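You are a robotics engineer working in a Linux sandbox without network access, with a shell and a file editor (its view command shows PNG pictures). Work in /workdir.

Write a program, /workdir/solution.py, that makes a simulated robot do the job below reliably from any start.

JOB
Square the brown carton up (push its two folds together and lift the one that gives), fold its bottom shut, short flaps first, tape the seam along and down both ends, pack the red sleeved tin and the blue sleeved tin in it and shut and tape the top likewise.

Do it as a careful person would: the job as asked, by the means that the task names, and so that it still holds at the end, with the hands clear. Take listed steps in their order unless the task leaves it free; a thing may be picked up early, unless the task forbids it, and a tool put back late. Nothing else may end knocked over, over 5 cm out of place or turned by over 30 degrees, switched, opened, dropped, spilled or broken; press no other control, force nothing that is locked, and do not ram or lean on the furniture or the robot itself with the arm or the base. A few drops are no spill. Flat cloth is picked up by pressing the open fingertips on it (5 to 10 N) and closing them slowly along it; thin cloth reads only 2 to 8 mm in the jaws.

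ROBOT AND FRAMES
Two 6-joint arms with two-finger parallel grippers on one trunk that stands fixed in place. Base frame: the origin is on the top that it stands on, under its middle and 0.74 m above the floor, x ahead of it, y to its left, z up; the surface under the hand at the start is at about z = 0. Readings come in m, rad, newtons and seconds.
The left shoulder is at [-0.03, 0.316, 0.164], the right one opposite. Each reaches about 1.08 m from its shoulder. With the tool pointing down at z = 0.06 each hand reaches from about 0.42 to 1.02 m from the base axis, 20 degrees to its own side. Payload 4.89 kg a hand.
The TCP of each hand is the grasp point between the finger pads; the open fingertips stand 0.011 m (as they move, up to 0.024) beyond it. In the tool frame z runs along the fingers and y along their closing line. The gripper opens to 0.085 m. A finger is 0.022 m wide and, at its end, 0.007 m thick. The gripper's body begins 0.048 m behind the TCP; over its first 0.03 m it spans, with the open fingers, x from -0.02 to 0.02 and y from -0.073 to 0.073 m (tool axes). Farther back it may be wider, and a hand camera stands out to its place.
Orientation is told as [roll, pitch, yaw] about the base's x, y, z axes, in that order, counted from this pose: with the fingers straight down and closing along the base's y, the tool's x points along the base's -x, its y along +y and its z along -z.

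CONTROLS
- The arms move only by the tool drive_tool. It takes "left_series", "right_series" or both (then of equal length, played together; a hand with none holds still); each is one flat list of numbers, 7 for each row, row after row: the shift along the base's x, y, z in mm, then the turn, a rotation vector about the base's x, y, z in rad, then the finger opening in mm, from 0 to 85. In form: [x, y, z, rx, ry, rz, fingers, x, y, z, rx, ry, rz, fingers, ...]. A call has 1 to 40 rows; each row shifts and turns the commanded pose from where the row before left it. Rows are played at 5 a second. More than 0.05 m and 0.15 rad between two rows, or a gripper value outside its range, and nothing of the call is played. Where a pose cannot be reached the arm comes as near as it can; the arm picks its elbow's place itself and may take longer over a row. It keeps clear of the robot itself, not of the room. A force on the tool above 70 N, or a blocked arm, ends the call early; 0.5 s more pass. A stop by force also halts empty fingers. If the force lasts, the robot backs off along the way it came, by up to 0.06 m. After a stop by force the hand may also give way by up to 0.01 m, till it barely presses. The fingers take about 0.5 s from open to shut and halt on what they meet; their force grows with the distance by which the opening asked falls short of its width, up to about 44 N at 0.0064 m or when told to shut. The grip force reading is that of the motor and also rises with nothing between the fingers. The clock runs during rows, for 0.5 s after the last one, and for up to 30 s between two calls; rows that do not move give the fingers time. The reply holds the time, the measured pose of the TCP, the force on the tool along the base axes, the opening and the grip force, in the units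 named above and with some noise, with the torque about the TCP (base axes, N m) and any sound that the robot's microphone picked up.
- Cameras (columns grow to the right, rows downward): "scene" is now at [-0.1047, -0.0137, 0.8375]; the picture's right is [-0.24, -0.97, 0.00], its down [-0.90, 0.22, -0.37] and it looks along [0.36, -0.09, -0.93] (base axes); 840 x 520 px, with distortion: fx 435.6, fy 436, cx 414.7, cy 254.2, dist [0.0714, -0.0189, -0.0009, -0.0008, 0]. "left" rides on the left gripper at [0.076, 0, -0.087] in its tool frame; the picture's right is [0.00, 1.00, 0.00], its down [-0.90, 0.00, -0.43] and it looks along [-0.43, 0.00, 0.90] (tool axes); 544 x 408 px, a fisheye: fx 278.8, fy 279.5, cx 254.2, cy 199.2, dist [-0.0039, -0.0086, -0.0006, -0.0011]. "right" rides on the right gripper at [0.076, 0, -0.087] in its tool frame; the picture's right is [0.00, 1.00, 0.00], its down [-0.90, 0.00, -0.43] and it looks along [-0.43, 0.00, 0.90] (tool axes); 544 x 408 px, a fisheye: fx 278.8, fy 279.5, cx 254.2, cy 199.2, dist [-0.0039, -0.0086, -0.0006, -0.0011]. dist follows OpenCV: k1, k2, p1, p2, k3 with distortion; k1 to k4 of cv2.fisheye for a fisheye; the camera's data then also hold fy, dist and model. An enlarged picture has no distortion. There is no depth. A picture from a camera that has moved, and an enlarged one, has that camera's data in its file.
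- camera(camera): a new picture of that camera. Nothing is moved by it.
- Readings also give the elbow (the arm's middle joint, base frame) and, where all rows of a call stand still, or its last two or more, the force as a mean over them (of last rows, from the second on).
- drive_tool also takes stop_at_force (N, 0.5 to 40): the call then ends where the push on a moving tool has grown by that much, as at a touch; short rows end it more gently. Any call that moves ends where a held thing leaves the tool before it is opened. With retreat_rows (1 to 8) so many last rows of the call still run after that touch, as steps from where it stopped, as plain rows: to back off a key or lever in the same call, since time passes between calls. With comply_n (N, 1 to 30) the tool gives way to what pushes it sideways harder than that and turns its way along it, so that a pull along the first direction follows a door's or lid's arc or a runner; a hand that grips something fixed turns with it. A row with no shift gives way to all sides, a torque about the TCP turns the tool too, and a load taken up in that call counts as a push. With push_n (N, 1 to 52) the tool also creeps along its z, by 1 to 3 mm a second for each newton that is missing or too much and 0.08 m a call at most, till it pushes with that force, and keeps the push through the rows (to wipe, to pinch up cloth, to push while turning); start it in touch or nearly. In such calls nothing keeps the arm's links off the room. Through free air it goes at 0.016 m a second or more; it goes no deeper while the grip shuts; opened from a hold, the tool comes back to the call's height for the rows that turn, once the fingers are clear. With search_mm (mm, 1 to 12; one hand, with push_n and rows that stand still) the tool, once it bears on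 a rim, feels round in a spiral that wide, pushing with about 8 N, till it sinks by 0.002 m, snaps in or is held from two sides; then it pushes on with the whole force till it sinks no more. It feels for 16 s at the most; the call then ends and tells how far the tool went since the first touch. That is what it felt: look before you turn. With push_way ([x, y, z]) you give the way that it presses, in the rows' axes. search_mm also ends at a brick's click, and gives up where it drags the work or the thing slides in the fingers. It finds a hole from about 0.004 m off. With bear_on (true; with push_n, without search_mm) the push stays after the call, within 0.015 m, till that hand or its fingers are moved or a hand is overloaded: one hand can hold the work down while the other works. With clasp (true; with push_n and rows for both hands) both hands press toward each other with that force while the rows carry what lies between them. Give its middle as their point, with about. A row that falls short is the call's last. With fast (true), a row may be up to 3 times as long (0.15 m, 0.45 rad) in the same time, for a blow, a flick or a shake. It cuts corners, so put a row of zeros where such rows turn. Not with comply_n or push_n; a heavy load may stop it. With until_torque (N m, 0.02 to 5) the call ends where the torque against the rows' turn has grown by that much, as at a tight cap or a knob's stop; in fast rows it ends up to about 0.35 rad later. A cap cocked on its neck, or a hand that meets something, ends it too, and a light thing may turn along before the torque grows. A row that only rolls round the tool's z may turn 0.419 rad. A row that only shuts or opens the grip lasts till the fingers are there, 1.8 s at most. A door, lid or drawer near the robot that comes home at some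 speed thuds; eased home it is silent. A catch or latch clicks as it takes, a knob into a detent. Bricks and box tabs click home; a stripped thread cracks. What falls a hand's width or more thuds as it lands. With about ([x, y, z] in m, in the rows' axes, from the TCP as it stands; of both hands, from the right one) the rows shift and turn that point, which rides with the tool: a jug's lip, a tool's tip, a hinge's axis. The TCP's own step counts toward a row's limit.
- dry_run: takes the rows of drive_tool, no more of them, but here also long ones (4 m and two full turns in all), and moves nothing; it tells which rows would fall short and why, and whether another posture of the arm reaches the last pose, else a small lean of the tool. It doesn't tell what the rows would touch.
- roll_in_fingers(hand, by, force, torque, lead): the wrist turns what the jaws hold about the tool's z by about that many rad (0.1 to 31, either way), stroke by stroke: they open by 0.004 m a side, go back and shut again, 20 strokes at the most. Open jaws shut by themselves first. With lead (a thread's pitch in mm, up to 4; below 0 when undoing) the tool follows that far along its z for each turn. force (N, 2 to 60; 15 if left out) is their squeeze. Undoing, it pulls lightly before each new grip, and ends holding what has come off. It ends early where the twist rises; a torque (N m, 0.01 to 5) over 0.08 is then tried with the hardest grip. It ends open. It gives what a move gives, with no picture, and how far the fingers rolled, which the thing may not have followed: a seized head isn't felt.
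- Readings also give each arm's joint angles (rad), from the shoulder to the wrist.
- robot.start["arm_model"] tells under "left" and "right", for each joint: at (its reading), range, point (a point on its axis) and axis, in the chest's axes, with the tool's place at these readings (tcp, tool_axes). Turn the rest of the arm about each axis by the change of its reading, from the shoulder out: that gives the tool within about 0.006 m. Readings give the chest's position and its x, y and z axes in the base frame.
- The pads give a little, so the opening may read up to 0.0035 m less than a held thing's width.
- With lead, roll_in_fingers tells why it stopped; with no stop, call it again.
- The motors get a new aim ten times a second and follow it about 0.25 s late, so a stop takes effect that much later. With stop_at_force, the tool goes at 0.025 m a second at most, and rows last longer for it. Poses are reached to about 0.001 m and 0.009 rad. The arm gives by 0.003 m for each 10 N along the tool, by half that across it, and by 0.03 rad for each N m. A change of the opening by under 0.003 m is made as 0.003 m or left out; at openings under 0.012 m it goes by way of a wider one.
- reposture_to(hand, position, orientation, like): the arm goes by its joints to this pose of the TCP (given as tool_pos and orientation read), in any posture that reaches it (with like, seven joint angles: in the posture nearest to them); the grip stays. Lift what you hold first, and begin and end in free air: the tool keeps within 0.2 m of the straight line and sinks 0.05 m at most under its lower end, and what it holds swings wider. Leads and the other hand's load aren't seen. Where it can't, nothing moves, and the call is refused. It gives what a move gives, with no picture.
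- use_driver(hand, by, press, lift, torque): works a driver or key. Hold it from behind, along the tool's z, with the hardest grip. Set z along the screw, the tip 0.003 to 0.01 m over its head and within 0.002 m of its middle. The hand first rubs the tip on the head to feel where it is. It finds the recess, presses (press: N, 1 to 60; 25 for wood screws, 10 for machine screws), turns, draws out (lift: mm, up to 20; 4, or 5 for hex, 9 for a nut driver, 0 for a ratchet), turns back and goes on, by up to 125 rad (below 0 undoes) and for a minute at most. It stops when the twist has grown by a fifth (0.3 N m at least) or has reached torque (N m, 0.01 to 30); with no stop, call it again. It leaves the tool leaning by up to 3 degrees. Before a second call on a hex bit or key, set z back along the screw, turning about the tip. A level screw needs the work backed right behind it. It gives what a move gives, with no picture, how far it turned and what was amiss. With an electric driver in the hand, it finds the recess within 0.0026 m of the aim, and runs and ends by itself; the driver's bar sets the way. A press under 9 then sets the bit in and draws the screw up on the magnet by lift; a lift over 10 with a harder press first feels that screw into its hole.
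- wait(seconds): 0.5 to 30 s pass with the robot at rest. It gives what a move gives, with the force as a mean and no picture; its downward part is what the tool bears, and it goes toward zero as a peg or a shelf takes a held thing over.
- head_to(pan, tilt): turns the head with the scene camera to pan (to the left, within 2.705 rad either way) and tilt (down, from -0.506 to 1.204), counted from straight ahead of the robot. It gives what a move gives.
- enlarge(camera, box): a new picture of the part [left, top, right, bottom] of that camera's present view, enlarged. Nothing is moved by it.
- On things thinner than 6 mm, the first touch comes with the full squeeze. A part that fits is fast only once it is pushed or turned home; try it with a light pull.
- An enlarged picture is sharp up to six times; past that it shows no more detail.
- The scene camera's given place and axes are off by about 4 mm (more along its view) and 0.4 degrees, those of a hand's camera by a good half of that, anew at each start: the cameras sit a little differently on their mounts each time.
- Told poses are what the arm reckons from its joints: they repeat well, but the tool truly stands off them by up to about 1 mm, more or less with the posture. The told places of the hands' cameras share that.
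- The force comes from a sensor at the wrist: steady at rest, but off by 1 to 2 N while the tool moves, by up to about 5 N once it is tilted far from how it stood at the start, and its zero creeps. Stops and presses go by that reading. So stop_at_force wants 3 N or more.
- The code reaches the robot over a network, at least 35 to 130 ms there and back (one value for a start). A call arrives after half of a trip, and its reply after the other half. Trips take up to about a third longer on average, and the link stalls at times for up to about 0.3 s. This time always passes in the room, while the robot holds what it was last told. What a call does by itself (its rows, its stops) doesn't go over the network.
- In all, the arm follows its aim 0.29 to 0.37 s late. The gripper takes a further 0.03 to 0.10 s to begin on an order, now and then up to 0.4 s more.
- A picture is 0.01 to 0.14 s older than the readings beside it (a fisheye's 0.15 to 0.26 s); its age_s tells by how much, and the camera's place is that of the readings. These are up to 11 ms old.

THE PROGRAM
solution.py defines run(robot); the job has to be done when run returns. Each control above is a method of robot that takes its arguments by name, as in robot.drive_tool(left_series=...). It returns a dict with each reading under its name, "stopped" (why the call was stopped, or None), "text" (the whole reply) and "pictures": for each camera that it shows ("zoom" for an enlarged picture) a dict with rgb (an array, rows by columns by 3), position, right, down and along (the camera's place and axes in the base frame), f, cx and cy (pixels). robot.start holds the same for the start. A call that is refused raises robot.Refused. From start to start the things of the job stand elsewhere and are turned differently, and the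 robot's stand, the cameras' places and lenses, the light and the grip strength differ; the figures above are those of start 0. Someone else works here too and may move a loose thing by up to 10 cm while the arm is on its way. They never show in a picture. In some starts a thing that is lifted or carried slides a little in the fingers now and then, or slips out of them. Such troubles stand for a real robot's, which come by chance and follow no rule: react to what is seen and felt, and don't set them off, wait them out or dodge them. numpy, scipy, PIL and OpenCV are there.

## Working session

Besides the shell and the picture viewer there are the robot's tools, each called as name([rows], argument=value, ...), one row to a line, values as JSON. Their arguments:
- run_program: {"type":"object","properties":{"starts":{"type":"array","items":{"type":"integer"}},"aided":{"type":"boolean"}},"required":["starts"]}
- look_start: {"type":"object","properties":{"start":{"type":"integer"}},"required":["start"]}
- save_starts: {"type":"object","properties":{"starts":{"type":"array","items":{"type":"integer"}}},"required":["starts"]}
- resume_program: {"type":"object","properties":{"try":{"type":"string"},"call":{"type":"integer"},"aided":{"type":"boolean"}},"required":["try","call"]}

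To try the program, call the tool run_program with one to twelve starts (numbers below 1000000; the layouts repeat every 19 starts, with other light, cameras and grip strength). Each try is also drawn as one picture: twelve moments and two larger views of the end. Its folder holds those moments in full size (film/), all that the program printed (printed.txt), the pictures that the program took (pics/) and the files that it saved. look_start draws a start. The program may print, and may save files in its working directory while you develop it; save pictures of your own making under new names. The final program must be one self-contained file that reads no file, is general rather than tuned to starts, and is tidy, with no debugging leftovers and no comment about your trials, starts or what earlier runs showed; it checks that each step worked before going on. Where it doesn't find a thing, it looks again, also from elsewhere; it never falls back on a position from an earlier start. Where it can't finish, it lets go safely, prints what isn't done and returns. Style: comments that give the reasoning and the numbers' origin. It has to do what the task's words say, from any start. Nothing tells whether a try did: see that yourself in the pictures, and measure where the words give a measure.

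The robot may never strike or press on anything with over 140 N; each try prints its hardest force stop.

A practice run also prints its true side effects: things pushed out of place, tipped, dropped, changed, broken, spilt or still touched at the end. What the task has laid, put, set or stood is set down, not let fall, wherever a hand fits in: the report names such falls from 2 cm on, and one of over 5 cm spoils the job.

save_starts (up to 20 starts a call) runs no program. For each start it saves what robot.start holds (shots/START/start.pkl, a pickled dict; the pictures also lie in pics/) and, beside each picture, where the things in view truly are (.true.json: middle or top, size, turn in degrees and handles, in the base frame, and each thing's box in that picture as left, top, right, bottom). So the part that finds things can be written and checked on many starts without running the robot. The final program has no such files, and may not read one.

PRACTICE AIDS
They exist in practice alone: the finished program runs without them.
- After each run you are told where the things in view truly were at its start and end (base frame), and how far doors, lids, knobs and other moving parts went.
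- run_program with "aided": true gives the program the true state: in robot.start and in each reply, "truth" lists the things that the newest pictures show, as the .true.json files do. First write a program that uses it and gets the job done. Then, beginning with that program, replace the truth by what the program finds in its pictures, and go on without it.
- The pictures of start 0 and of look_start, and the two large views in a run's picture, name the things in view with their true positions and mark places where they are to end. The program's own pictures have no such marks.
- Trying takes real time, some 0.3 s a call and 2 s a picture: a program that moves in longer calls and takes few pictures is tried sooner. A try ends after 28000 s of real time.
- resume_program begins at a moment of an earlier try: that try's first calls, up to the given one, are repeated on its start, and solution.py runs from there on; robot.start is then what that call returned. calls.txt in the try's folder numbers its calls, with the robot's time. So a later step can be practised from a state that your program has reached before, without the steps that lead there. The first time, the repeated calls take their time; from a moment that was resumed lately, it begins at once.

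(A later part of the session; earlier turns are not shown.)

View /workdir/runs/082_start2/film.png

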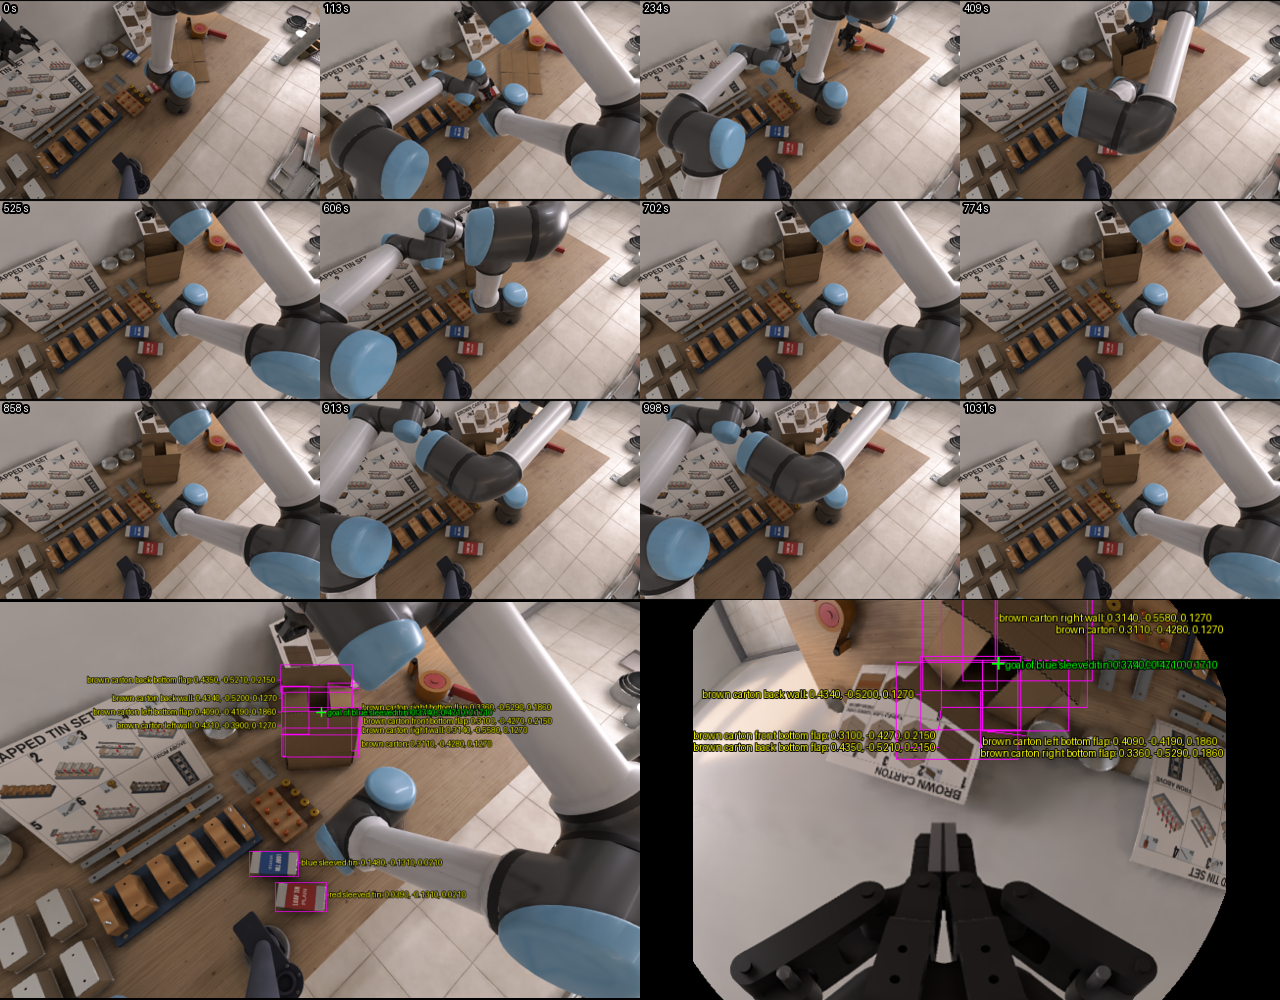

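```bash
cd /workdir; grep -n "^def \|^class \|^[A-Z_, ]* = " src/d_see.py; sed -n 401,550p src/d_see.py
```

```text
5:LIGHT = np.array([1, 1, 1]) / 3
6:RED = np.array([1, -1.7, 0.7])      # about 1 more on sleeve and gun than on wood, card or tape
7:BLUE = np.array([-1, 0, 1])         # about 1.5 more on the blue sleeve, 0.5 more on anything grey
8:CONTRAST = np.array([LIGHT, [3, -3, 0], [0, -3, 3]])   # hue counts thrice, as it varies little in wood
11:class Picture:
63:def step_of(colour, strength):
68:def any_step(inside, on, outside):
72:def dark_line(strength):
76:def any_edge(*colours):
80:PIECE = 4   # samples to a piece of an edge; they are averaged first, which evens out wood grain and noise
81:UNSEEN = 0.33   # what a piece out of sight scores: more than a missing one, less than one that is met
84:def straight(a, b, outward, pieces):
91:def circle(middle, radius, pieces):
97:def joined(*edges):
101:class Outline:
157:class TinOutline(Outline):
177:HUB = np.array([0.033, 0.0095, 0.054])
178:SLIT = np.array([0.052, 0.0875, 0.01])   # the middle of one slit between the flat carton's upper flaps
181:def gun_outline():
193:def carton_outline():
204:def box_outline(box, picture, clutter=None):
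221:def fit_box(picture, box, reach=(0, 0), clutter=None):
229:def best_fit(picture, shapes, *search):
233:def find_box(picture, shapes, clutter, plain=1):
240:def best_shape(picture, shape_at, expected, angles):
250:def fit_shape(picture, box):
260:def shows_tape(picture, box, *stretches):
275:LEAFLET_HALF_WIDTH, LEAFLET_LENGTH, LEAFLET_SLOPE = 0.21, 0.297, X * sin(27) + Z * cos(27)
278:def leaflet_outline():
285:def leaflet_block(place):
290:OUTLINES = {"gun": gun_outline(), "red tin": TinOutline(RED), "blue tin": TinOutline(BLUE / 1.5), "carton": carton_outline()}
291:MAP_POINTS = np.insert(MAP_LOW + MAP_STEP * np.moveaxis(np.indices(MAP_SHAPE), 0, -1), 2, 0, -1)
294:def table_colour(colours, seen):
299:def find(picture, name, near=None):
320:def without_gun(picture, name, places):
329:def find_again(picture, name, places):
342:def find_leaflets(picture):
352:def covered(picture, points, blocks):
361:def strange_cells(picture, places, leaflets):
380:def clutter_map(pictures, places, leaflets):
391:POST_BALLS = np.array([[*a + (b - a) * share, radius] for a, b, radius in zip(POST_FROM, POST_TO, POST_RADII)
394:CAPS, CAP_RADII = np.array([[0.0574, 0.4147, 0.22], [0.0574, -0.4167, 0.22]]), np.array([0.059, 0.0535, 0])
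396:FAINT, FOUND, SURE, PLAIN = UNSEEN + 0.04, 0.42, 0.46, 0.52
397:BOX_FOUND, BOX_PLAIN = 0.5, 0.62    # the box's scores about 0.7, and mostly under 0.6 where only some edges are met
398:HEAD_TURNS = (-0.15, 1.2), (-0.7, 1.06), (0.4, 1.2)   # pan and tilt: to the table between the arms, to its right and to its left
401:class Eyes:
class Eyes:
    """Takes pictures and finds the things in them."""

    def __init__(self, cell):
        self.cell, self.robot = cell, cell.robot
        self.mount = np.eye(4)   # the scene camera's true pose in its told one
        self.turns = HEAD_TURNS  # the first shows where the work is done
        self.turned = self.overview = None
        self.doubted = {}        # the place at which a thing was missed at the last check

    def clear_view(self, view=0):
        self.cell.fold_back(*self.cell.arms)
        if self.turned != self.turns[view]:
            self.turned = pan, tilt = self.turns[view]
            self.robot.head_to(pan=pan, tilt=tilt)

    def scene_picture(self, data):
        return Picture(data, np.vstack([POST_BALLS, *[arm.balls() + [0, 0, 0, 0.012] for arm in self.cell.arms]]), self.mount)

    def glance(self):
        """A picture past the arms, wherever they are."""
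        return self.scene_picture(self.robot.camera(camera="scene")["pictures"]["scene"])

    def look(self, view=0):
        self.clear_view(view)
        picture = self.glance()
        if view == 0:
            self.overview = picture
        return picture

    def calibrate(self):
        """Correct the scene camera by the blue caps on the arms' bases; untold, it is off by 1 cm on the table."""
        self.clear_view()
        picture = Picture(self.robot.camera(camera="scene")["pictures"]["scene"], NO_LOAD)
        points, outward = circle(0 * Z, 1, 16)
        outline = Outline((any_step, (points * CAP_RADII, outward)))
        caps = [outline.refine(picture, pose(cap), 0.004, (0.024, 0)) for cap in CAPS]
        if min(score for _, score in caps) > FOUND:
            true, shown = ((np.array(points) - picture.position) @ picture.rotation for points in (CAPS, [cap[:3, 3] for cap, _ in caps]))
            # The least turn and shift, weighed by their told spreads, that bring both caps within half a millimetre.
            error = least_squares(lambda error: [*np.cross(unit(Rotation.from_rotvec(error[:3]).apply(shown)), true - error[3:]).ravel() / 0.0005,
                                                 *error / [0.007, 0.007, 0.007, 0.004, 0.004, 0.008]], np.zeros(6)).x
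            self.mount = pose(error[3:], Rotation.from_rotvec(error[:3]).as_matrix())

    def close_up(self, middle, radius):
        """An enlarged part of the scene camera's view."""
        self.clear_view()
        whole = self.overview
        centre, half = whole.project(middle), radius * whole.focal[0] / norm(middle - whole.position)
        size = whole.image.shape[1::-1]
        box = np.clip([centre - half, centre + half], 0, size).ravel()
        return self.scene_picture(self.robot.enlarge(camera="scene", box=[int(edge) for edge in box])["pictures"]["zoom"])

    def hand_picture(self, arm):
        self.cell.wait(0.5)   # its pictures are up to 0.26 s old
        fingers = [[*apply(arm.tool, [0, side * (arm.width / 2 + out), along]), radius] for side in (1, -1)
                   for out, along, radius in ((0.004, 0.01, 0.014), (0.008, -0.008, 0.016), (0.016, -0.03, 0.022), (-0.02, -0.068, 0.025))]
        hiding = np.vstack([fingers, POST_BALLS, self.cell.other(arm).balls()])
        return Picture(self.robot.camera(camera=arm.side)["pictures"][arm.side], hiding)

    def views(self):
        """Pictures of the table from ever other places."""
        yield from map(self.look, range(len(self.turns)))
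        left, right = self.cell.arms
        for arm, x, y in ((left, 0.54, -0.03), (right, 0.4, -0.45), (right, 0.3, -0.7), (left, 0.2, 0.08), (left, 0.4, 0.25)):
            with suppress(Trouble):
                self.cell.travel(arm, pose([x, y, 0.36], TOOL_DOWN))
                yield self.hand_picture(arm)

    def find_things(self, names, known):
        """The places of loose things, and the pictures that it took. `known` are the places of others."""
        places, scores, pictures = {}, dict.fromkeys(sorted(names, key=lambda name: name != "gun"), FOUND), []
        for picture in self.views():
            pictures.append(picture)
            for name in scores:
                place, score = find(without_gun(picture, name, {**known, **places}), name) if scores[name] < SURE else (None, 0)
                if score > scores[name]:
                    places[name], scores[name] = place, score
            if min(scores.values()) > SURE:
                break
        if len(places) < len(names):
            raise Trouble("could not find the " + " and the ".join(sorted(set(names) - set(places))))
        return places, pictures

    def survey(self):
        """Find the loose things, and note all else on the bench as things to keep clear of."""
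        cell = self.cell
        # Until the bench has been seen, the hands keep above the leaflets' height and go no farther ahead.
        cell.drive({arm: [raised(arm.aim, max(0, 0.42 - arm.aim[2, 3]))] for arm in cell.arms})
        cell.blocks["bench"] = [(pose([0.75, 0, 0]), np.array([0.5, 2, 0.3])),
                                (pose(X * (max(arm.tool[0, 3] for arm in cell.arms) + 0.25)), np.array([0.1, 2, 2]))]
        self.calibrate()
        places, pictures = self.find_things(list(OUTLINES), {})
        if places["carton"][1, 3] < SHOULDER[1]:   # the job lies beyond the right arm, at the edge of the first view
            self.turns = sorted(HEAD_TURNS)
            places, more = self.find_things(list(OUTLINES), {})
            pictures += more
        pictures = [picture for picture in pictures if picture.model != "fisheye"]
        leaflets = [place for picture in pictures for place in find_leaflets(picture)]
        cell.clutter = clutter_map(pictures, places, leaflets)
        if leaflets:   # their stands are 17 cm deep, so the wall is no nearer than that behind them
            wall = pose(X * (max(place[0, 3] for place in leaflets) + 0.27)), np.array([0.1, 2, 2])
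            cell.blocks["bench"] = [wall, *map(leaflet_block, leaflets)]
        return places

    def check(self, name, place, is_gone):
        """Stop if a look past or from a hand misses a thing; but not twice running at a place that a clear view has confirmed."""
        before = self.doubted.pop(name, None)
        if (before is None or apart(before, place)[0] > 0.012) and is_gone():
            self.doubted[name] = place
            raise Trouble(f"the {name} is not where it was")

    def loose_thing(self, name, places, arm):
        """Where a thing is that a hand is lined up on; someone may have moved it meanwhile."""
        place, score = find_again(self.hand_picture(arm), name, places)
        self.check(name, places[name], lambda: score < FAINT)
        return places[name] if score < FAINT or is_near(place, places[name], 0.007, 3.5) else place   # that is this camera's own error

    def grip_on_gun(self, arm, grip):
        """The tool's pose in the frame of the gun that it holds, which may have pivoted and slid between the pads."""
        picture, pads = self.hand_picture(arm), pose(arm.tool[:3, 3], axes(arm.tool[:3, 1], arm.tool[:3, 0]))
        near, far = (OUTLINES["gun"].refine(picture, arm.tool @ inverse(grip), 0.003, reach, pads) for reach in ((0.003, 4), (0.024, 16)))
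        gun, score = far if far[1] > near[1] + 0.04 else near
        if score < FOUND:
            raise Trouble("the gun does not show in the fingers")
        return inverse(gun) @ arm.tool

    def flat_carton(self, place):
        """Where exactly the flat carton is, which was seen at this place."""
        return OUTLINES["carton"].refine(self.close_up(apply(place, FLAT_MIDDLE * X), 0.26), place, 0.004, (0.008, 2))[0]

    def box(self, picture, shapes):
        """Where the box is and what shape it has, from this picture or else from others; and a close-up of it."""
        for picture in chain([picture], self.views()):
            box, score = find_box(picture, shapes, self.cell.clutter)
            if score > BOX_FOUND:
                picture = self.close_up(box.frame[:3, 3], 0.22)
                # Card against card shows little, so it takes the close-up to tell which flaps are folded.
                box = best_fit(picture, [box.but(folded=folded) for folded in {shape.folded for shape in shapes}])[0]
                return fit_box(picture, fit_shape(picture, box))[0], picture
        raise Trouble("could not find the box")

    def tins_in(self, box, arm):
        """The tins whose sleeves show on the floor of the box, to a hand above it."""
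        points = footprint(-INNER[0] + 0.01, INNER[0] - 0.01, INNER[1] - 0.01, 0.004)[:, :3] + Z * 2 * TIN[2]
        colours, seen = self.hand_picture(arm).sample(apply(box.ground(), points), 0.002)
        colours = colours[seen > 0.95] - np.median(colours[seen > 0.95], 0)
        # A sleeve's top is a sixth of that area; a third of one will do.
        return {name for name, colour in zip(TINS, (RED, BLUE / 1.5)) if (colours @ colour > 0.5).sum() > len(points) / 18}
```

```bash
cd /workdir; grep -E '^(STEP|  )' runs/082_start2/log.txt | grep -vE 'roller|  find (gun|red|blue|carton)|rooms|again gun|find_box' | cut -c1-150 | tail -n +43; grep -n "STEP 4" -A22 runs/082_start2/log.txt | cut -c1-230; ls runs/082_start2/pics | tail -5
```

```text
  BOX (371 -475 -126.6) up-1 [66, 6, 3, -3] a89 err(-1 0 -1.6) bb=-2 bw=92 fb=-2 lb=65 lw=88 rb=66 rw=88
  BOX (370 -474 -125.8) up-1 [66, 6, 3, -3] a89 err(-2 1 -0.8) bb=-2 bw=93 fb=-2 lb=69 lw=87 rb=69 rw=87
  BOX (368 -472 -126.2) up-1 [66, 6, 3, 48] a89 err(-4 3 -1.2) bb=-2 bw=93 fb=-2 lb=70 lw=87 rb=69 rw=87
  BOX (369 -471 -126.4) up-1 [66, 6, 6, 51] a89 err(-4 2 -1.4) bb=-2 bw=93 fb=-1 lb=70 lw=87 rb=70 rw=87
  BOX (371 -469 -125.2) up-1 [66, 6, 6, 48] a89 err(-3 3 -0.2) bb=-2 bw=93 fb=-1 lb=70 lw=87 rb=70 rw=87
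  BOX (370 -469 -126.4) up-1 [66, 6, 6, 51] a89 err(-4 2 -1.4) bb=-2 bw=92 fb=-1 lb=71 lw=88 rb=70 rw=88
  !!TROUBLE ('it did not work in 6 tries',) 
177:STEP 4 fold the bottom's short flaps real 401
178-  rooms [24]
179-116 begin:638/travel:632 t=409 |r p[275,-529,298] F[0.0,-0.1,-0.1] M[0.0,-0.03,0.0] w40.0
180-117 notice_move:1985/glance:1216 t=409 camera scene
181-  find_box (350 -553 -109.0) up-1 [0, 0, 0, -3] a89 err(-0 -6 -5.0) 0.52
182-118 steer:2189/pinch:2197 t=415 |r p[276,-530,238] F[-0.1,-0.2,0.4] M[0.01,-0.03,-0.01] w40.0
183-119 pinch:2198/grip:566 t=417 |r p[276,-530,238] F[-0.1,-0.3,0.2] M[0.02,-0.03,-0.01] w12.0
184-120 pinch:2199/grip:566 t=418 |r p[276,-530,238] F[0.1,-0.5,0.3] M[0.04,-0.05,-0.06] w3.6
185-121 steer:2191 t=422 |r p[300,-447,238] F[-0.4,-0.7,0.5] M[0.19,-0.03,0.04] w3.6
186-122 steer:2192/grip:566 t=423 |r p[300,-447,237] F[-0.1,-0.6,0.0] M[0.09,-0.02,0.01] w20.0
187-123 steer:2193 t=425 |r p[300,-447,298] F[0.1,-0.6,0.3] M[0.08,-0.01,0.02] w20.0
188-124 clear_view:1206/fold_back:651 t=429 |r p[291,-385,503] F[0.8,0.2,-0.3] M[-0.08,0.04,-0.11] w20.0
189-125 look:1220/glance:1216 t=429 camera scene
190-  find_box (372 -486 -122.4) up-1 [0, 0, 0, -3] a89 err(1 -7 -7.4) 0.62
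191-126 box:1331/close_up:1246 t=429 enlarge scene
192-  BOX (379 -502 -127.0) up-1 [0, 0, 0, 12] a89 err(8 -23 -12.0) bb=-0 bw=104 fb=-0 lb=0 lw=76 rb=-0 rw=76
193-  rooms [17]
194-127 begin:638/travel:632 t=439 |r p[318,-456,298] F[0.1,0.0,0.7] M[-0.01,0.03,0.03] w40.0
195-128 notice_move:1985/glance:1216 t=439 camera scene
196-  find_box (367 -491 -126.6) up-1 [0, 0, 0, 12] a89 err(-4 -12 -11.6) 0.67
197-129 steer:2189/pinch:2197 t=441 |r p[317,-456,275] F[-0.3,-0.5,2.2] M[0.01,-0.03,0.03] w40.0 STOP stopped in row 5 (right hand): the force on the tool changed by as much as was asked; the 
198-  !!TROUBLE ("a move was stopped (stopped in row 5 (right hand): the force on the tool changed by as much as was asked; the commanded pose now lies on the row's line, as far along as the tool got)",) steer:2189 pinch:2197 play
199-130 open:2044/grip:566 t=443 |l p[290,385,502] F[1.1,0.1,0.2] M[0.03,0.06,0.01] w16.0
346_scene.png
347_zoom.json
347_zoom.png
348_scene.json
348_scene.png
```

```bash
cd /workdir; sed -n 101,156p src/d_see.py; sed -n 204,273p src/d_see.py; cat > /tmp/p1.py <<'EOF'
import sys; sys.path.insert(0,'/workdir/dev')
from see import *
Z=[(l,D) for l,D in logged('082_start2') if l['cam']=='zoom']; print([l['call'] for l,D in Z])
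sel=[Z[k] for k in (6,7,-6,-1)]
sheet([masked(picture_of(l,D),D) for l,D in sel],2,640)
EOF
OMP_NUM_THREADS=1 python /tmp/p1.py; ls -d runs/082*
```

```text
class Outline:
    """The edges by which a thing is known, in groups that each have their own look."""

    def __init__(self, *groups, possible=lambda frames: True):
        self.groups, self.pieces = groups, sum(len(points) for _, (points, _) in groups)
        self.possible = possible   # tells the poses where the thing can be at all

    def score(self, picture, frames, width, groups=None):
        """How well the edges are met (0 to 1) at each of the poses, probing `width` metres to either side."""
        total, count = np.zeros(len(frames)), 0
        for look, (points, outward) in self.groups[:groups]:
            probes = np.stack([points - width * outward, points, points + width * outward])
            for first in range(0, len(frames), 400):
                colours, seen = picture.sample(apply(frames[first:first + 400], probes.reshape(-1, 3)), width / 2)
                strength = np.maximum(look(*np.moveaxis(colours.reshape(-1, *probes.shape).mean(3), 1, 0)), 0)
                is_seen = seen.reshape(-1, *probes.shape[:3]).min((1, 3)) > 0.95
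                total[first:first + 400] += np.where(is_seen, strength / (strength + 0.4), UNSEEN).sum(1)
            count += len(points)
        return total / count * self.possible(frames)

    def refine(self, picture, frame, width, reach=(0, 0), plane=np.eye(4)):
        """The best pose near one, moving along a plane, and its score. First all within `reach` (metres, degrees) are tried."""
        size = max(norm(points[..., :2]).max() for _, (points, _) in self.groups)
        finest = max(0.0015, 1.6 * norm(frame[:3, 3] - picture.position) / picture.focal[0])   # some pixels wide

        def best_of(shifts, turns, probe):
            steps = np.array(list(product(shifts, shifts, turns)))
            frames = plane @ shifted(inverse(plane) @ frame, steps)
            scores = self.score(picture, frames, probe) - 1e-4 * norm(steps / (np.abs(steps).max(0) + 1e-9))
            return frames[scores.argmax()], scores.max(), not steps[scores.argmax()].any()

        frame = best_of(sweep(-reach[0], reach[0], width), sweep(-reach[1], reach[1], np.degrees(width / size)), width)[0]
        for probe in np.geomspace(width, finest / 4, 6):
            for _ in range(6):
                steps = np.array([-0.4, 0, 0.4]) * probe
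                frame, score, stays = best_of(steps, np.degrees(steps / size), max(probe, finest))
                if stays:
                    break
        return frame, score

    def search(self, picture, points, pivots, yaws, width):
        """The best pose, and its score, of all that have one of the thing's `pivots` at one of the points."""
        if not len(points):
            return np.eye(4), 0
        frames = np.array([placed(np.array(pivot), 0 * Z, turn(Z, yaw)) for pivot, yaw in product(pivots, yaws)])
        frames = np.repeat(frames[None], len(points), 0)
        frames[..., :3, 3] += points[:, None]
        frames = frames.reshape(-1, 4, 4)
        frames = frames[np.argsort(-self.score(picture, frames, width, groups=1))[:3000]]
        frames, found = frames[np.argsort(-self.score(picture, frames, width))], []
        while len(frames) and len(found) < 4:
            found.append(self.refine(picture, frames[0], width))
            frames = frames[np.abs(frames - frames[0]).max((1, 2)) > 0.06]
        return max(found, key=lambda result: result[1])


def box_outline(box, picture, clutter=None):
    """The box's edges that its own walls and flaps do not hide in a picture. Clutter has edges everywhere, but the box cannot be in it."""
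    def possible(frames):
        return clutter is None or map_value(clutter, apply(frames, (OUTER - 0.025) * list(product((1, 0, -1), repeat=3)))).all(-1)

    plates, edges = box.plates()
    points, along = joined(*[straight(a, b, b - a, round(norm(b - a) / 0.035)) for a, b in edges])
    sight = unit(apply(inverse(box.frame), picture.position) - points)
    hidden = np.zeros(len(points), bool)
    for corner, *sides in plates:
        normal = np.cross(*sides)
        distance = (corner - points) @ normal / (sight @ normal + 1e-12)
        shares = (points + distance[..., None] * sight - corner) @ np.transpose([side / (side @ side) for side in sides])
        hidden |= ((distance > 0.008) & (np.abs(shares - 0.5) < 0.495).all(-1)).any(1)
    return Outline((any_edge, (points[~hidden], unit(np.cross(along, sight))[~hidden])), possible=possible)


def fit_box(picture, box, reach=(0, 0), clutter=None):
    """The box at the best pose within `reach` (metres, degrees) of where it is thought to be, and its score."""
    for width in max(0.006, reach[0] / 14), 0.003:   # what it hides of itself changes as it is moved
        frame, score = box_outline(box, picture, clutter).refine(picture, box.frame, width, reach)
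        box, reach = box.but(frame=frame), (0, 0)
    return box, score


def best_fit(picture, shapes, *search):
    return max((fit_box(picture, shape, *search) for shape in shapes), key=lambda result: result[1])


def find_box(picture, shapes, clutter, plain=1):
    """The best of the shapes that the box may have, and its score. Unless one scores `plain` in place, 12 cm around are searched."""
    near = best_fit(picture, shapes, (0.018, 7))
    far = near if near[1] > plain else best_fit(picture, shapes, (0.12, 35), clutter)
    return far if far[1] > near[1] + 0.05 else near


def best_shape(picture, shape_at, expected, angles):
    """The shape at that angle which meets most edges. It takes a whole piece more to overrule what is expected."""
    def merit(angle):
        box = shape_at(angle)
        outline = box_outline(box, picture)
        return (outline.score(picture, box.frame[None], 0.003)[0] - 0.5) * outline.pieces - np.clip(abs(angle - expected) / 12, 0, 1) ** 2

    return shape_at(max(angles, key=merit))


def fit_shape(picture, box):
    """The lying box with its walls, or the standing one with its upper flaps, at the angles that they show."""
    if not box.upper_end and not box.shut:
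        return best_shape(picture, lambda angle: box.but(angle=angle), box.angle, box.angle + sweep(-8, 8, 1))
    for k in (2, 3, 0, 1) if box.upper_end and box.upper_end not in box.flat_ends else ():
        if k > 1 or max(box.folded[2:]) < 30:   # folded long flaps hide the short ones
            box = best_shape(picture, lambda angle: box.but(folded=box.folded[:k] + (angle,) + box.folded[k + 1:]), box.folded[k], range(-15, 79, 3))
    return box


def shows_tape(picture, box, *stretches):
    """Whether tape lies all along these stretches of the standing box: the seam (0) and the end walls (-1, 1)."""
    for end in stretches:
        if end:
            line = [[end * OUTER[0], 0, box.top() - depth] for depth in sweep(0.008, 0.04, 0.004)]
        else:
            line = [[along, 0, box.top()] for along in sweep(-0.09, 0.09, 0.01)]
        colours, seen = picture.sample(apply(box.ground(), np.array(line) + np.array([[0 * Y], [0.045 * Y], [-0.045 * Y]])), 0.002)
        bare = (colours[1:].mean(0) - colours[0]) @ BLUE < 0.2   # the card beside it is bluer by about 0.5
        if (bare & (seen.min(0) > 0.95)).mean() > 0.25:
            return False
    return True


[]
runs/082_start2
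runs/082_start21Traceback (most recent call last):
  File "/tmp/p1.py", line 4, in <module>
    sel=[Z[k] for k in (6,7,-6,-1)]
         ~^^^
IndexError: list index out of range
```

```bash
cd /workdir; sed -i "s#r=sorted(glob.glob('/workdir/runs/%s\*'%r))\[-1\]#r=(glob.glob('/workdir/runs/%s'%r) or sorted(glob.glob('/workdir/runs/%s*'%r)))[-1]#" dev/see.py; OMP_NUM_THREADS=1 python /tmp/p1.py
```

```text
[35, 47, 59, 70, 89, 102, 115, 126, 136, 147, 158, 169, 180, 192, 204, 216, 228, 240, 252, 264, 276, 288, 300, 312, 324]
```

View /workdir/v/a.png

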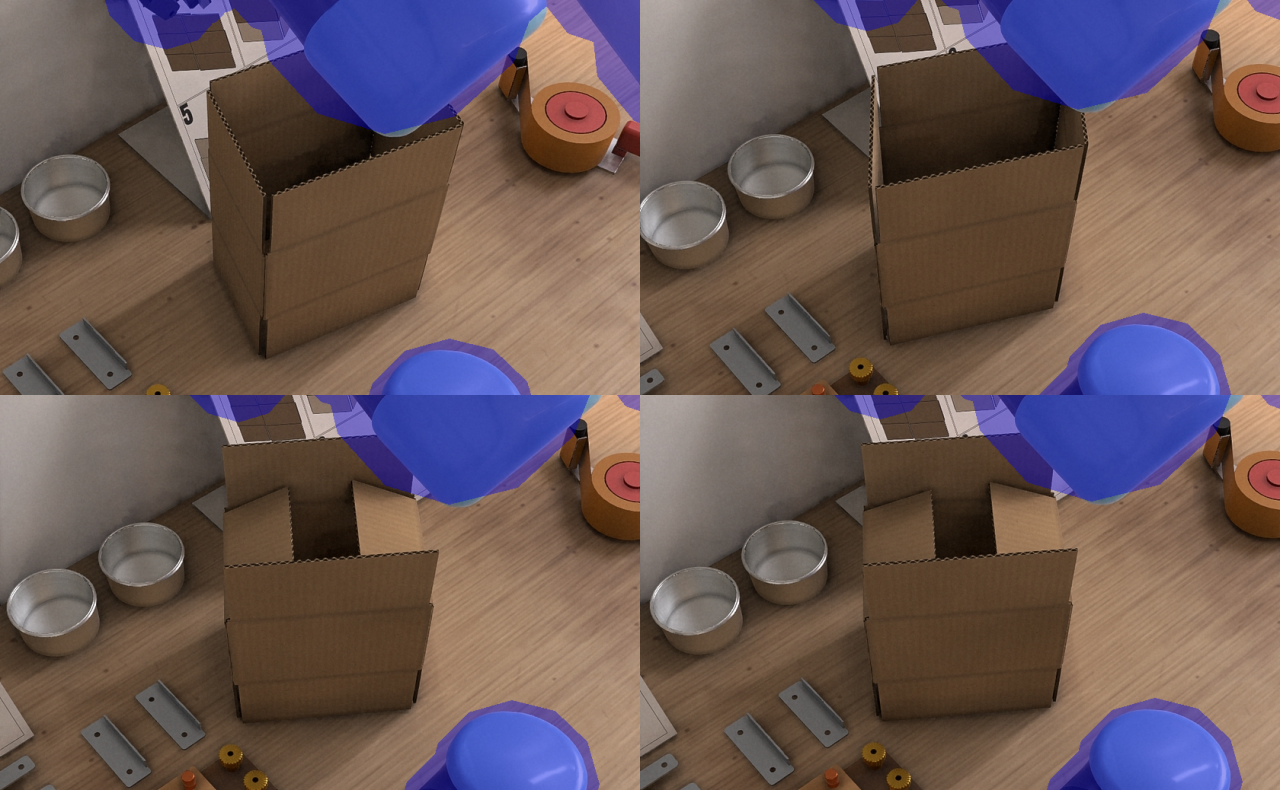

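```bash
cd /workdir; for r in runs/078_* runs/076_*; do echo -n "$r: "; sed -n '/STEP 3/,/STEP 5/p' $r/log.txt | grep "  BOX" | sed -E 's/.*err\(([^)]*)\).*(bw=[0-9]+).*/\2(\1)/' | tr '\n' ' '; echo; done | cut -c1-200; cat > /tmp/m2o.py <<'EOF'
__name__='x'; exec(open('/tmp/m2i.py').read())
import pickle
d=pickle.load(open('/workdir/shots/21/start.pkl','rb')); d2=pickle.load(open('/workdir/shots/2/start.pkl','rb'))
for x in d,d2: print(x['left_tool_pos'],x['right_tool_pos'],x['right_joint angles'])
EOF
ls shots | tr '\n' ' '; head -3 runs/082_start2/log.txt | cut -c1-200; head -5 runs/082_start21/calls.txt | cut -c1-200
```

```text
runs/078_start190:   BOX (296 -39 -85.4) up-1 [0, 0, 0, 3] a89 err(7 -5 -3.4) lb=0 rb=0 rw=86   BOX (304 -19 -134.8) up-1 [0, 0, 0, 0] a89 err(-1 -3 0.2) bb=0 lb=0 rb=0   BOX (306 -16 -134.9) up-1 [63
runs/078_start194: 
runs/078_start195:   BOX (316 -78 -88.0) up-1 [0, 0, -3, 0] a89 err(9 -5 -4.0) bb=1 fb=0 rb=0 rw=85   BOX (332 -78 -136.2) up-1 [0, 0, -3, 0] a89 err(-3 -4 -1.2) bb=1 rb=0 rw=85   BOX (335 -75 -136.6)
runs/078_start199:   BOX (300 -13 -85.8) up-1 [0, -3, 3, 0] a90 err(5 -6 -2.8) lb=0 rb=0   BOX (287 -6 -134.7) up-1 [0, -3, 3, -3] a90 err(-4 -3 0.3) bb=0 fb=1 lb=0 rb=0   BOX (287 -6 -134.8) up-1 [0,
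runs/078_start200:   BOX (295 -3 -91.0) up-1 [0, -3, 3, -3] a90 err(-1 -4 -1.0) lb=0 rb=-0   BOX (289 -4 -134.3) up-1 [0, 0, 3, -3] a90 err(-1 -1 0.7) bb=0 fb=1 lb=0 rb=-0   BOX (288 -4 -133.7) up-1 [
runs/078_start201:   BOX (332 -87 -89.7) up-1 [0, -3, 0, -3] a89 err(-0 -1 0.3) bb=0 fb=0 rb=0 rw=90   BOX (337 -73 -133.7) up-1 [0, 0, 0, -3] a89 err(-0 -2 1.3) bb=0 rb=0 rw=89   BOX (339 -73 -134.7)
runs/078_start203:   BOX (288 -40 -83.7) up-1 [0, -3, -3, 0] a89 err(5 -5 -1.7) lb=0 rb=-0 rw=87   BOX (302 -18 -134.3) up-1 [0, -3, 0, -3] a89 err(-5 -4 0.7) bb=0 lb=0 rb=-0   BOX (303 -20 -136.0) up
runs/078_start204:   BOX (285 -37 -84.3) up-1 [0, 3, 0, 0] a89 err(1 -2 -2.3) lb=0 rb=-0 rw=87   BOX (302 -22 -135.4) up-1 [0, 0, 0, 0] a89 err(-2 -4 -0.4) bb=0 rb=-0   BOX (302 -21 -135.7) up-1 [63, 
runs/078_start208:   BOX (266 -41 -76.4) up-1 [-3, 0, 0, 0] a90 err(-1 -0 -0.4) fb=0 lb=0 rb=0 rw=90   BOX (289 -7 -135.3) up-1 [0, 0, 0, 0] a90 err(-1 -3 -0.3) bb=1 fb=0 lb=0 rb=0   BOX (288 -5 -135.
runs/078_start214:   BOX (305 -75 -85.1) up-1 [-3, 0, 0, 0] a90 err(1 -3 -3.1) bb=0 fb=0 rb=-0 rw=86   BOX (330 -79 -135.7) up-1 [0, -3, 0, -3] a90 err(-4 -4 -0.7) bb=0 rb=-0 rw=87   BOX (331 -79 -136
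runs/078_start215:   BOX (296 -117 -86.4) up-1 [-3, 0, 3, 0] a90 err(-3 1 -0.4) bb=1 fb=0 rb=-1 rw=90 bw=90(-3 -1 1.2) bw=91(-1 -4 -0.2) bw=92(-4 -3 -1.1) 
runs/078_start234:   BOX (299 -116 -86.0) up-1 [-3, 0, 3, 0] a89 err(-1 -0 -1.0) bb=1 fb=1 rb=-1 rw=89 bw=91(-1 -2 0.6) bw=91(1 0 3.6) bw=94(-4 -5 -1.9) bw=93(-3 -3 -1.2) 
runs/076_start153:   BOX (288 29 -100.4) up-1 [0, 0, 0, 0] a90 err(-1 -3 -0.4) lb=0 rb=0   BOX (289 -5 -134.7) up-1 [0, 0, 0, -3] a90 err(-3 -3 0.3) bb=0 fb=0 lb=0 rb=0   BOX (288 -6 -135.1) up-1 [69,
runs/076_start155:   BOX (298 -11 -85.7) up-1 [-3, 0, 0, 0] a90 err(2 -3 -3.7) lb=0 rb=-0   BOX (284 -7 -135.0) up-1 [0, 0, 0, -3] a90 err(-5 -3 0.0) bb=0 fb=0 lb=0 rb=-0   BOX (285 -7 -135.8) up-1 [6
runs/076_start156:   BOX (336 -90 -89.9) up-1 [0, 0, 0, 0] a90 err(4 -2 0.1) bb=0 fb=0 rb=0 rw=91   BOX (339 -75 -135.0) up-1 [0, 0, 0, 0] a90 err(3 -3 0.0) bb=0 rb=0 rw=90   BOX (340 -74 -134.9) up-1
runs/076_start157:   BOX (309 -79 -82.6) up-1 [0, 0, 0, 3] a90 err(5 -5 0.4) bb=1 fb=1 rb=-1 rw=88   BOX (335 -74 -135.7) up-1 [0, 0, 0, 0] a90 err(-3 -5 -0.7) bb=1 rb=-1 rw=88   BOX (335 -75 -135.9) 
runs/076_start163:   BOX (338 -90 -90.7) up-1 [0, 3, -3, 0] a90 err(6 -4 -0.7) bb=0 fb=0 rb=0 rw=90   BOX (334 -74 -134.5) up-1 [0, 0, 0, 0] a90 err(-4 -3 0.5) bb=0 rb=0 rw=88   BOX (337 -75 -135.1) u
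runs/076_start165:   BOX (272 -47 -76.0) up-1 [-3, 0, 0, 0] a89 err(-0 0 -1.0) fb=0 lb=0 rb=-0 rw=88   BOX (302 -20 -135.0) up-1 [0, 0, 0, -3] a89 err(-3 -2 -0.0) bb=1 rb=-0   BOX (303 -20 -135.8) up-
runs/076_start166:   BOX (284 -39 -82.6) up-1 [0, 0, 0, -3] a89 err(-0 -2 0.4) lb=0 rb=0 rw=89   BOX (306 -17 -134.2) up-1 [0, 0, 0, -3] a89 err(-1 -1 0.8) bb=0 lb=0 rb=0   BOX (307 -17 -134.6) up-1 [
runs/076_start170:   BOX (264 -40 -76.1) up-1 [-3, 0, 0, 0] a89 err(-2 0 -0.1) fb=0 lb=0 rb=0 rw=89   BOX (289 -7 -133.8) up-1 [0, 3, 0, 0] a89 err(0 -3 1.2) bb=0 fb=0 lb=0 rb=0   BOX (290 -8 -134.9) 
runs/076_start171:   BOX (292 -38 -83.3) up-1 [0, 3, 0, 0] a88 err(3 -3 -1.3) lb=0 rb=0 rw=87   BOX (306 -19 -134.3) up-1 [0, 0, 0, 0] a88 err(0 -3 0.7) bb=0 lb=0 rb=0   BOX (306 -19 -135.6) up-1 [66,
runs/076_start176:   BOX (308 -77 -84.8) up-1 [-3, 0, 0, 3] a90 err(3 -3 -2.8) bb=2 fb=1 rb=-1 rw=88   BOX (334 -78 -136.0) up-1 [0, -3, 0, 0] a90 err(-2 -5 -1.0) bb=1 rb=-1 rw=88   BOX (332 -77 -135.
runs/076_start177:   BOX (314 -117 -86.7) up-1 [-3, 0, 3, 0] a90 err(-1 -1 -1.7) bb=1 fb=1 rb=-1 rw=89   BOX (333 -117 -124.0) up-1 [0, 0, 3, 0] a90 err(-2 -1 1.0) bb=1 fb=1 rb=-1 rw=90   BOX (328 -11
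runs/076_start196:   BOX (314 -114 -86.1) up-1 [-3, 0, 3, 0] a89 err(-1 -1 -1.1) bb=1 fb=0 rb=-1 rw=88   BOX (335 -117 -124.2) up-1 [-3, 0, 3, -3] a89 err(-1 -2 0.8) bb=1 fb=1 rb=-1 rw=89   BOX (334 -
0 1 10 11 12 13 14 15 16 17 18 2 3 4 5 6 7 8 9 STEP 0 survey real 0
1 survey:2124/survey:1283 t=1 |l p[560,-27,420] F[0.2,0.1,0.0] M[0.01,0.05,-0.02] w85.2 |r p[208,-920,420] F[-0.8,-0.1,-0.1] M[0.0,-0.1,-0.01] w85.2
2 clear_view:1206/fold_back:651 t=5 |l p[290,385,503] F[1.4,-0.1,0.2] M[0.03,0.11,0.07] w85.2
1 1.6 s drive_tool
2 5.0 s drive_tool
3 23.4 s camera
```

```bash
cd /workdir; grep -n "FOLDED_BACK" src/*.py dev/*.py | cut -c1-170; cat runs/082_start2/pics/348_scene.json | cut -c1-400; cat > /tmp/m2p.py <<'EOF'
__name__='x'; exec(open('/tmp/m2i.py').read())
import json; cam=np.array(json.load(open('/workdir/runs/082_start2/pics/348_scene.json'))['position'])
A=np.array(list(product(S.sweep(0.24,0.5,0.04),S.sweep(-0.74,-0.32,0.04),(0,0.13,0.26)))); G=np.array(list(product(S.sweep(0.1,0.42,0.04),S.sweep(-1.04,-0.66,0.04),(0.03,)))); T=np.array(list(product(S.sweep(0.0,0.2,0.04),S.sweep(-0.2,-0.08,0.04),(0.03,))))
def hid(balls,pts):
    d=S.unit(pts-cam); t=np.clip((balls[:,None,:3]-cam)@d[...,None].squeeze(-1).T.reshape(3,-1),0,None)[:,0]
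    t=np.minimum(t,S.norm(pts-cam)); near=cam+t[...,None]*d
    return (S.norm(near-balls[:,None,:3])<balls[:,None,3]+0.014).any(0).mean()
def rate(q):
    b,own=R.body(q,0.085,S.NO_LOAD); reach=S.UPPER_ARM*np.sin(q[1])+S.FOREARM*np.sin(q[1]+q[2])+S.WRIST*np.cos(q[1]+q[2]-q[3])
    return own,reach,hid(b,A),hid(b,G),hid(b,T),cell.room_at(b[2:],['mounts']).min()
print(np.round(rate(S.FOLDED_BACK),3))
res=[]
for q in product((-0.2,0.1,-0.5),(-0.8,-1.0,-0.6),(1.9,1.7,1.5,1.3),(1.6,1.2,0.8,0.4,0),(2.1,2.5,1.6),(0,)):
    q=np.array(q); r=rate(q)
    if r[0]>0.02 and r[1]>0.075: res.append((round(r[2]*3+r[3]+r[4],3),q.tolist(),np.round(r,2).tolist(),np.round(R.shape(q)[0][:3,2:].T,2).tolist()))
for r in sorted(res)[:25]: print(*r)
EOF
OMP_NUM_THREADS=1 python /tmp/m2p.py
```

```text
src/b_arm.py:12:FOLDED_BACK = np.array([0.1, -0.8, 1.9, 1.6, 2.1, 0.0])   # out of the scene camera's view of the table
src/b_arm.py:231:        beside = self.other(arm).body(FOLDED_BACK, OPEN, NO_LOAD)[0] if beside is None else beside
src/b_arm.py:392:            if np.abs(arm.joints - FOLDED_BACK)[:5].max() > 0.1:
src/b_arm.py:393:                poses = self.way_to(arm, FOLDED_BACK, arm.opening)
dev/see.py:14:    b=[S.Arm(h).body(np.array(q) if q is not None else S.FOLDED_BACK,0.085,S.NO_LOAD)[0] for h,q in(('left',ql),('right',qr))]
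{"position": [-0.1093, -0.0428, 0.8456], "right": [-0.6444, -0.7647, 0.0], "down": [-0.6673, 0.5623, -0.4883], "along": [0.3734, -0.3147, -0.8727], "f": 420.2, "cx": 414.7, "cy": 254.2, "fy": 420.7, "dist": [0.0714, -0.0189, -0.0009, -0.0008, 0], "model": "radial", "age_s": 0.037}
[0.077 0.132 0.215 0.212 0.    0.119]
0.0 [-0.2, -0.6, 1.3, 0.8, 1.6, 0.0] [0.12, 0.11, 0.0, 0.0, 0.0, 0.1] [[0.09, -0.05, -0.99], [0.22, -0.32, 0.58]]
0.0 [-0.2, -0.6, 1.3, 0.8, 2.1, 0.0] [0.07, 0.11, 0.0, 0.0, 0.0, 0.1] [[-0.02, -0.51, -0.86], [0.19, -0.43, 0.62]]
0.0 [-0.2, -0.6, 1.3, 1.2, 1.6, 0.0] [0.12, 0.1, 0.0, 0.0, 0.0, 0.1] [[0.46, -0.12, -0.88], [0.3, -0.34, 0.65]]
0.0 [-0.2, -0.6, 1.3, 1.2, 2.1, 0.0] [0.08, 0.1, 0.0, 0.0, 0.0, 0.1] [[0.31, -0.58, -0.76], [0.26, -0.45, 0.68]]
0.0 [0.1, -0.6, 1.3, 1.2, 1.6, 0.0] [0.12, 0.1, 0.0, 0.0, 0.0, 0.12] [[0.48, 0.02, -0.88], [0.26, -0.27, 0.65]]
0.0 [0.1, -0.6, 1.3, 1.2, 2.1, 0.0] [0.08, 0.1, 0.0, 0.0, 0.0, 0.12] [[0.46, -0.46, -0.76], [0.26, -0.39, 0.68]]
0.0 [0.1, -0.6, 1.5, 1.2, 1.6, 0.0] [0.12, 0.16, 0.0, 0.0, 0.0, 0.12] [[0.3, 0.0, -0.95], [0.28, -0.27, 0.56]]
0.0 [0.1, -0.6, 1.5, 1.2, 2.1, 0.0] [0.08, 0.16, 0.0, 0.0, 0.0, 0.12] [[0.3, -0.48, -0.82], [0.28, -0.39, 0.59]]
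0.0 [0.1, -0.6, 1.5, 1.6, 1.6, 0.0] [0.12, 0.14, 0.0, 0.0, 0.0, 0.12] [[0.64, 0.04, -0.76], [0.35, -0.26, 0.64]]
0.0 [0.1, -0.6, 1.5, 1.6, 2.1, 0.0] [0.08, 0.14, 0.0, 0.0, 0.0, 0.12] [[0.6, -0.45, -0.66], [0.34, -0.38, 0.66]]
0.021 [0.1, -0.6, 1.3, 0.8, 2.1, 0.0] [0.07, 0.11, 0.01, 0.0, 0.0, 0.12] [[0.14, -0.49, -0.86], [0.19, -0.39, 0.62]]
0.03 [-0.2, -0.6, 1.5, 1.2, 1.6, 0.0] [0.12, 0.16, 0.0, 0.03, 0.0, 0.1] [[0.28, -0.09, -0.95], [0.31, -0.34, 0.56]]
0.03 [-0.2, -0.6, 1.5, 1.2, 2.1, 0.0] [0.08, 0.16, 0.0, 0.03, 0.0, 0.1] [[0.15, -0.55, -0.82], [0.28, -0.45, 0.59]]
0.03 [-0.2, -0.6, 1.5, 1.6, 1.6, 0.0] [0.12, 0.14, 0.0, 0.03, 0.0, 0.1] [[0.63, -0.16, -0.76], [0.38, -0.36, 0.64]]
0.03 [-0.2, -0.6, 1.5, 1.6, 2.1, 0.0] [0.08, 0.14, 0.0, 0.03, 0.0, 0.1] [[0.44, -0.61, -0.66], [0.33, -0.46, 0.66]]
0.03 [0.1, -0.6, 1.7, 1.6, 1.6, 0.0] [0.12, 0.2, 0.0, 0.03, 0.0, 0.12] [[0.48, 0.02, -0.88], [0.36, -0.26, 0.53]]
0.03 [0.1, -0.6, 1.7, 1.6, 2.1, 0.0] [0.08, 0.2, 0.0, 0.03, 0.0, 0.12] [[0.46, -0.46, -0.76], [0.35, -0.38, 0.56]]
0.092 [-0.2, -0.8, 1.7, 1.6, 1.6, 0.0] [0.12, 0.08, 0.02, 0.04, 0.0, 0.1] [[0.63, -0.16, -0.76], [0.32, -0.34, 0.58]]
0.092 [-0.2, -0.8, 1.7, 1.6, 2.1, 0.0] [0.08, 0.08, 0.02, 0.04, 0.0, 0.1] [[0.44, -0.61, -0.66], [0.27, -0.45, 0.61]]
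0.114 [0.1, -0.8, 1.7, 1.6, 2.1, 0.0] [0.08, 0.08, 0.03, 0.01, 0.0, 0.12] [[0.6, -0.45, -0.66], [0.27, -0.39, 0.61]]
0.125 [0.1, -0.6, 1.3, 0.8, 1.6, 0.0] [0.12, 0.11, 0.04, 0.0, 0.0, 0.12] [[0.1, -0.02, -0.99], [0.18, -0.28, 0.58]]
0.155 [-0.2, -0.6, 1.5, 0.8, 2.1, 0.0] [0.07, 0.17, 0.04, 0.03, 0.0, 0.1] [[-0.18, -0.48, -0.86], [0.21, -0.44, 0.54]]
0.162 [-0.2, -0.6, 1.7, 1.6, 1.6, 0.0] [0.12, 0.2, 0.0, 0.16, 0.0, 0.1] [[0.46, -0.12, -0.88], [0.39, -0.36, 0.53]]
0.162 [-0.2, -0.6, 1.7, 1.6, 2.1, 0.0] [0.08, 0.2, 0.0, 0.16, 0.0, 0.1] [[0.31, -0.58, -0.76], [0.35, -0.47, 0.56]]
0.166 [0.1, -0.6, 1.7, 1.2, 2.1, 0.0] [0.08, 0.21, 0.05, 0.03, 0.0, 0.12] [[0.14, -0.49, -0.86], [0.29, -0.39, 0.49]]
```

```bash
cd /workdir; cat > /tmp/e089.py <<'EOF'
exec(open('/tmp/ed1.py').read())
f='b_arm.py'
sub(f,'self.lowest_joints = JOINT_LOW.copy()','self.lowest_joints, self.folded_back = JOINT_LOW.copy(), FOLDED_BACK')
sub(f,'self.other(arm).body(FOLDED_BACK, OPEN, NO_LOAD)','self.other(arm).body(self.other(arm).folded_back, OPEN, NO_LOAD)')
sub(f,'np.abs(arm.joints - FOLDED_BACK)','np.abs(arm.joints - arm.folded_back)')
sub(f,'self.way_to(arm, FOLDED_BACK, arm.opening)','self.way_to(arm, arm.folded_back, arm.opening)')
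sub(f,'''view of the table
''','''view of the table
FOLDED_UP = np.array([0.1, -0.6, 1.4, 1.2, 2.1, 0.0])     # the same, for the part in front of its own base
''')
sub('d_see.py','pose([0.75, 0, 0]), np.array([0.5, 2, 0.3])','pose([0.8, 0, 0]), np.array([0.5, 2, 0.3])')
f='e_job.py'
sub(f,'''            arm.lowest_joints[0] = -1.8   # its shoulder''','''            arm.folded_back, arm.lowest_joints[0] = FOLDED_UP, -1.8   # its shoulder''')
cut(f,'    def steer(self, site):','    def pinch(self, move):','''    def steer(self, site):
        """Bring the standing box to a site: by a flap if one stands up, half way if there is no room for more, or else clasped."""
        box, plan, ground = self.box, self.plan, self.box.ground()
        ways = [(partial(plan.steering, box, blend(ground, site(), share)), self.draw_by_flap) for share in (1, 0.5) if box.upper_end not in box.flat_ends]
        # Drawn far lengthwise by one wall, a box that is open at both ends racks by over 10 degrees.
        racks = not box.shut and min(box.folded[:2]) < 30 and abs((site() - ground)[:3, 3] @ ground[:3, 0]) > 0.045
        ways.insert(0 if racks else 2, (partial(plan.shifting, box, site()), self.clasp))
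        for planning, action in ways:
            try:
                planned = planning()
            except Trouble:
                continue
            return action(planned)
        raise Trouble("no room to bring the box to its place")

    def draw_by_flap(self, move):
        cell, box = self.cell, self.box
        cell.begin(move)
        self.check_in_place()
        self.pinch(move)
        self.set_box(box.but(frame=move.way), box)
        cell.play([move], 2, -1, 0.01, 0.06)
        cell.grip(move.arm, 0.02)
        cell.play([move], -1, None, 0.02)

''')
sub(f,'''drawn_back(site @ grip, 0.06)]) for grip in grips]''','''drawn_back(site @ grip, 0.06)],
                          site @ inverse(ground) @ box.frame) for grip in grips]''')
sub(f,'''    def steering(self, box, site):
''','''    def shifting(self, box, site):
        """Both hands' moves that carry the standing box to a site, clasped by its long walls or by its short ones."""
        return self.best((Y, X), lambda axis: self.rolling(box, axis, 0, site), "to clasp the box")[1]

    def steering(self, box, site):
''')
EOF
python /tmp/e089.py; sed -i "s/job.cell.fold_back(\*job.cell.arms)/job.cell.fold_back(*job.cell.arms)/" dev/kmock.py; export OMP_NUM_THREADS=1; (python dev/kmock.py 13 | cut -c1-300 > /tmp/o.txt &) ; time WHERE=stop python dev/kmock.py 2 | cut -c1-400 | uniq; cat /tmp/o.txt; python dev/build.py dev
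```

```text
2  OK sim 1087 cpu 99 n25 {'steer': 4}  W[0.37,-0.48,65.0] S[0.36,-0.51,-96.0,-0.61] T[0.39,-0.42,5.0]+1 43s ['gunway23', 'gunway22'] {'it bottom up': 4, 'the box over': 6, 's long flaps': 6} [('tape the bottom', ['tape', 'fold_back'], (-0.002, 'w2-Oupper', 'left'))]
13  OK sim 921 cpu 64 n23   W[0.3,-0.02,45.0] S[0.23,-0.04,-76.0,-0.08] T[0.26,-0.08,25.0]+1 22s ['gunway55', 'gunway24', 'gunway19']  
real	1m39.551s
user	1m38.162s
sys	0m0.822s
```

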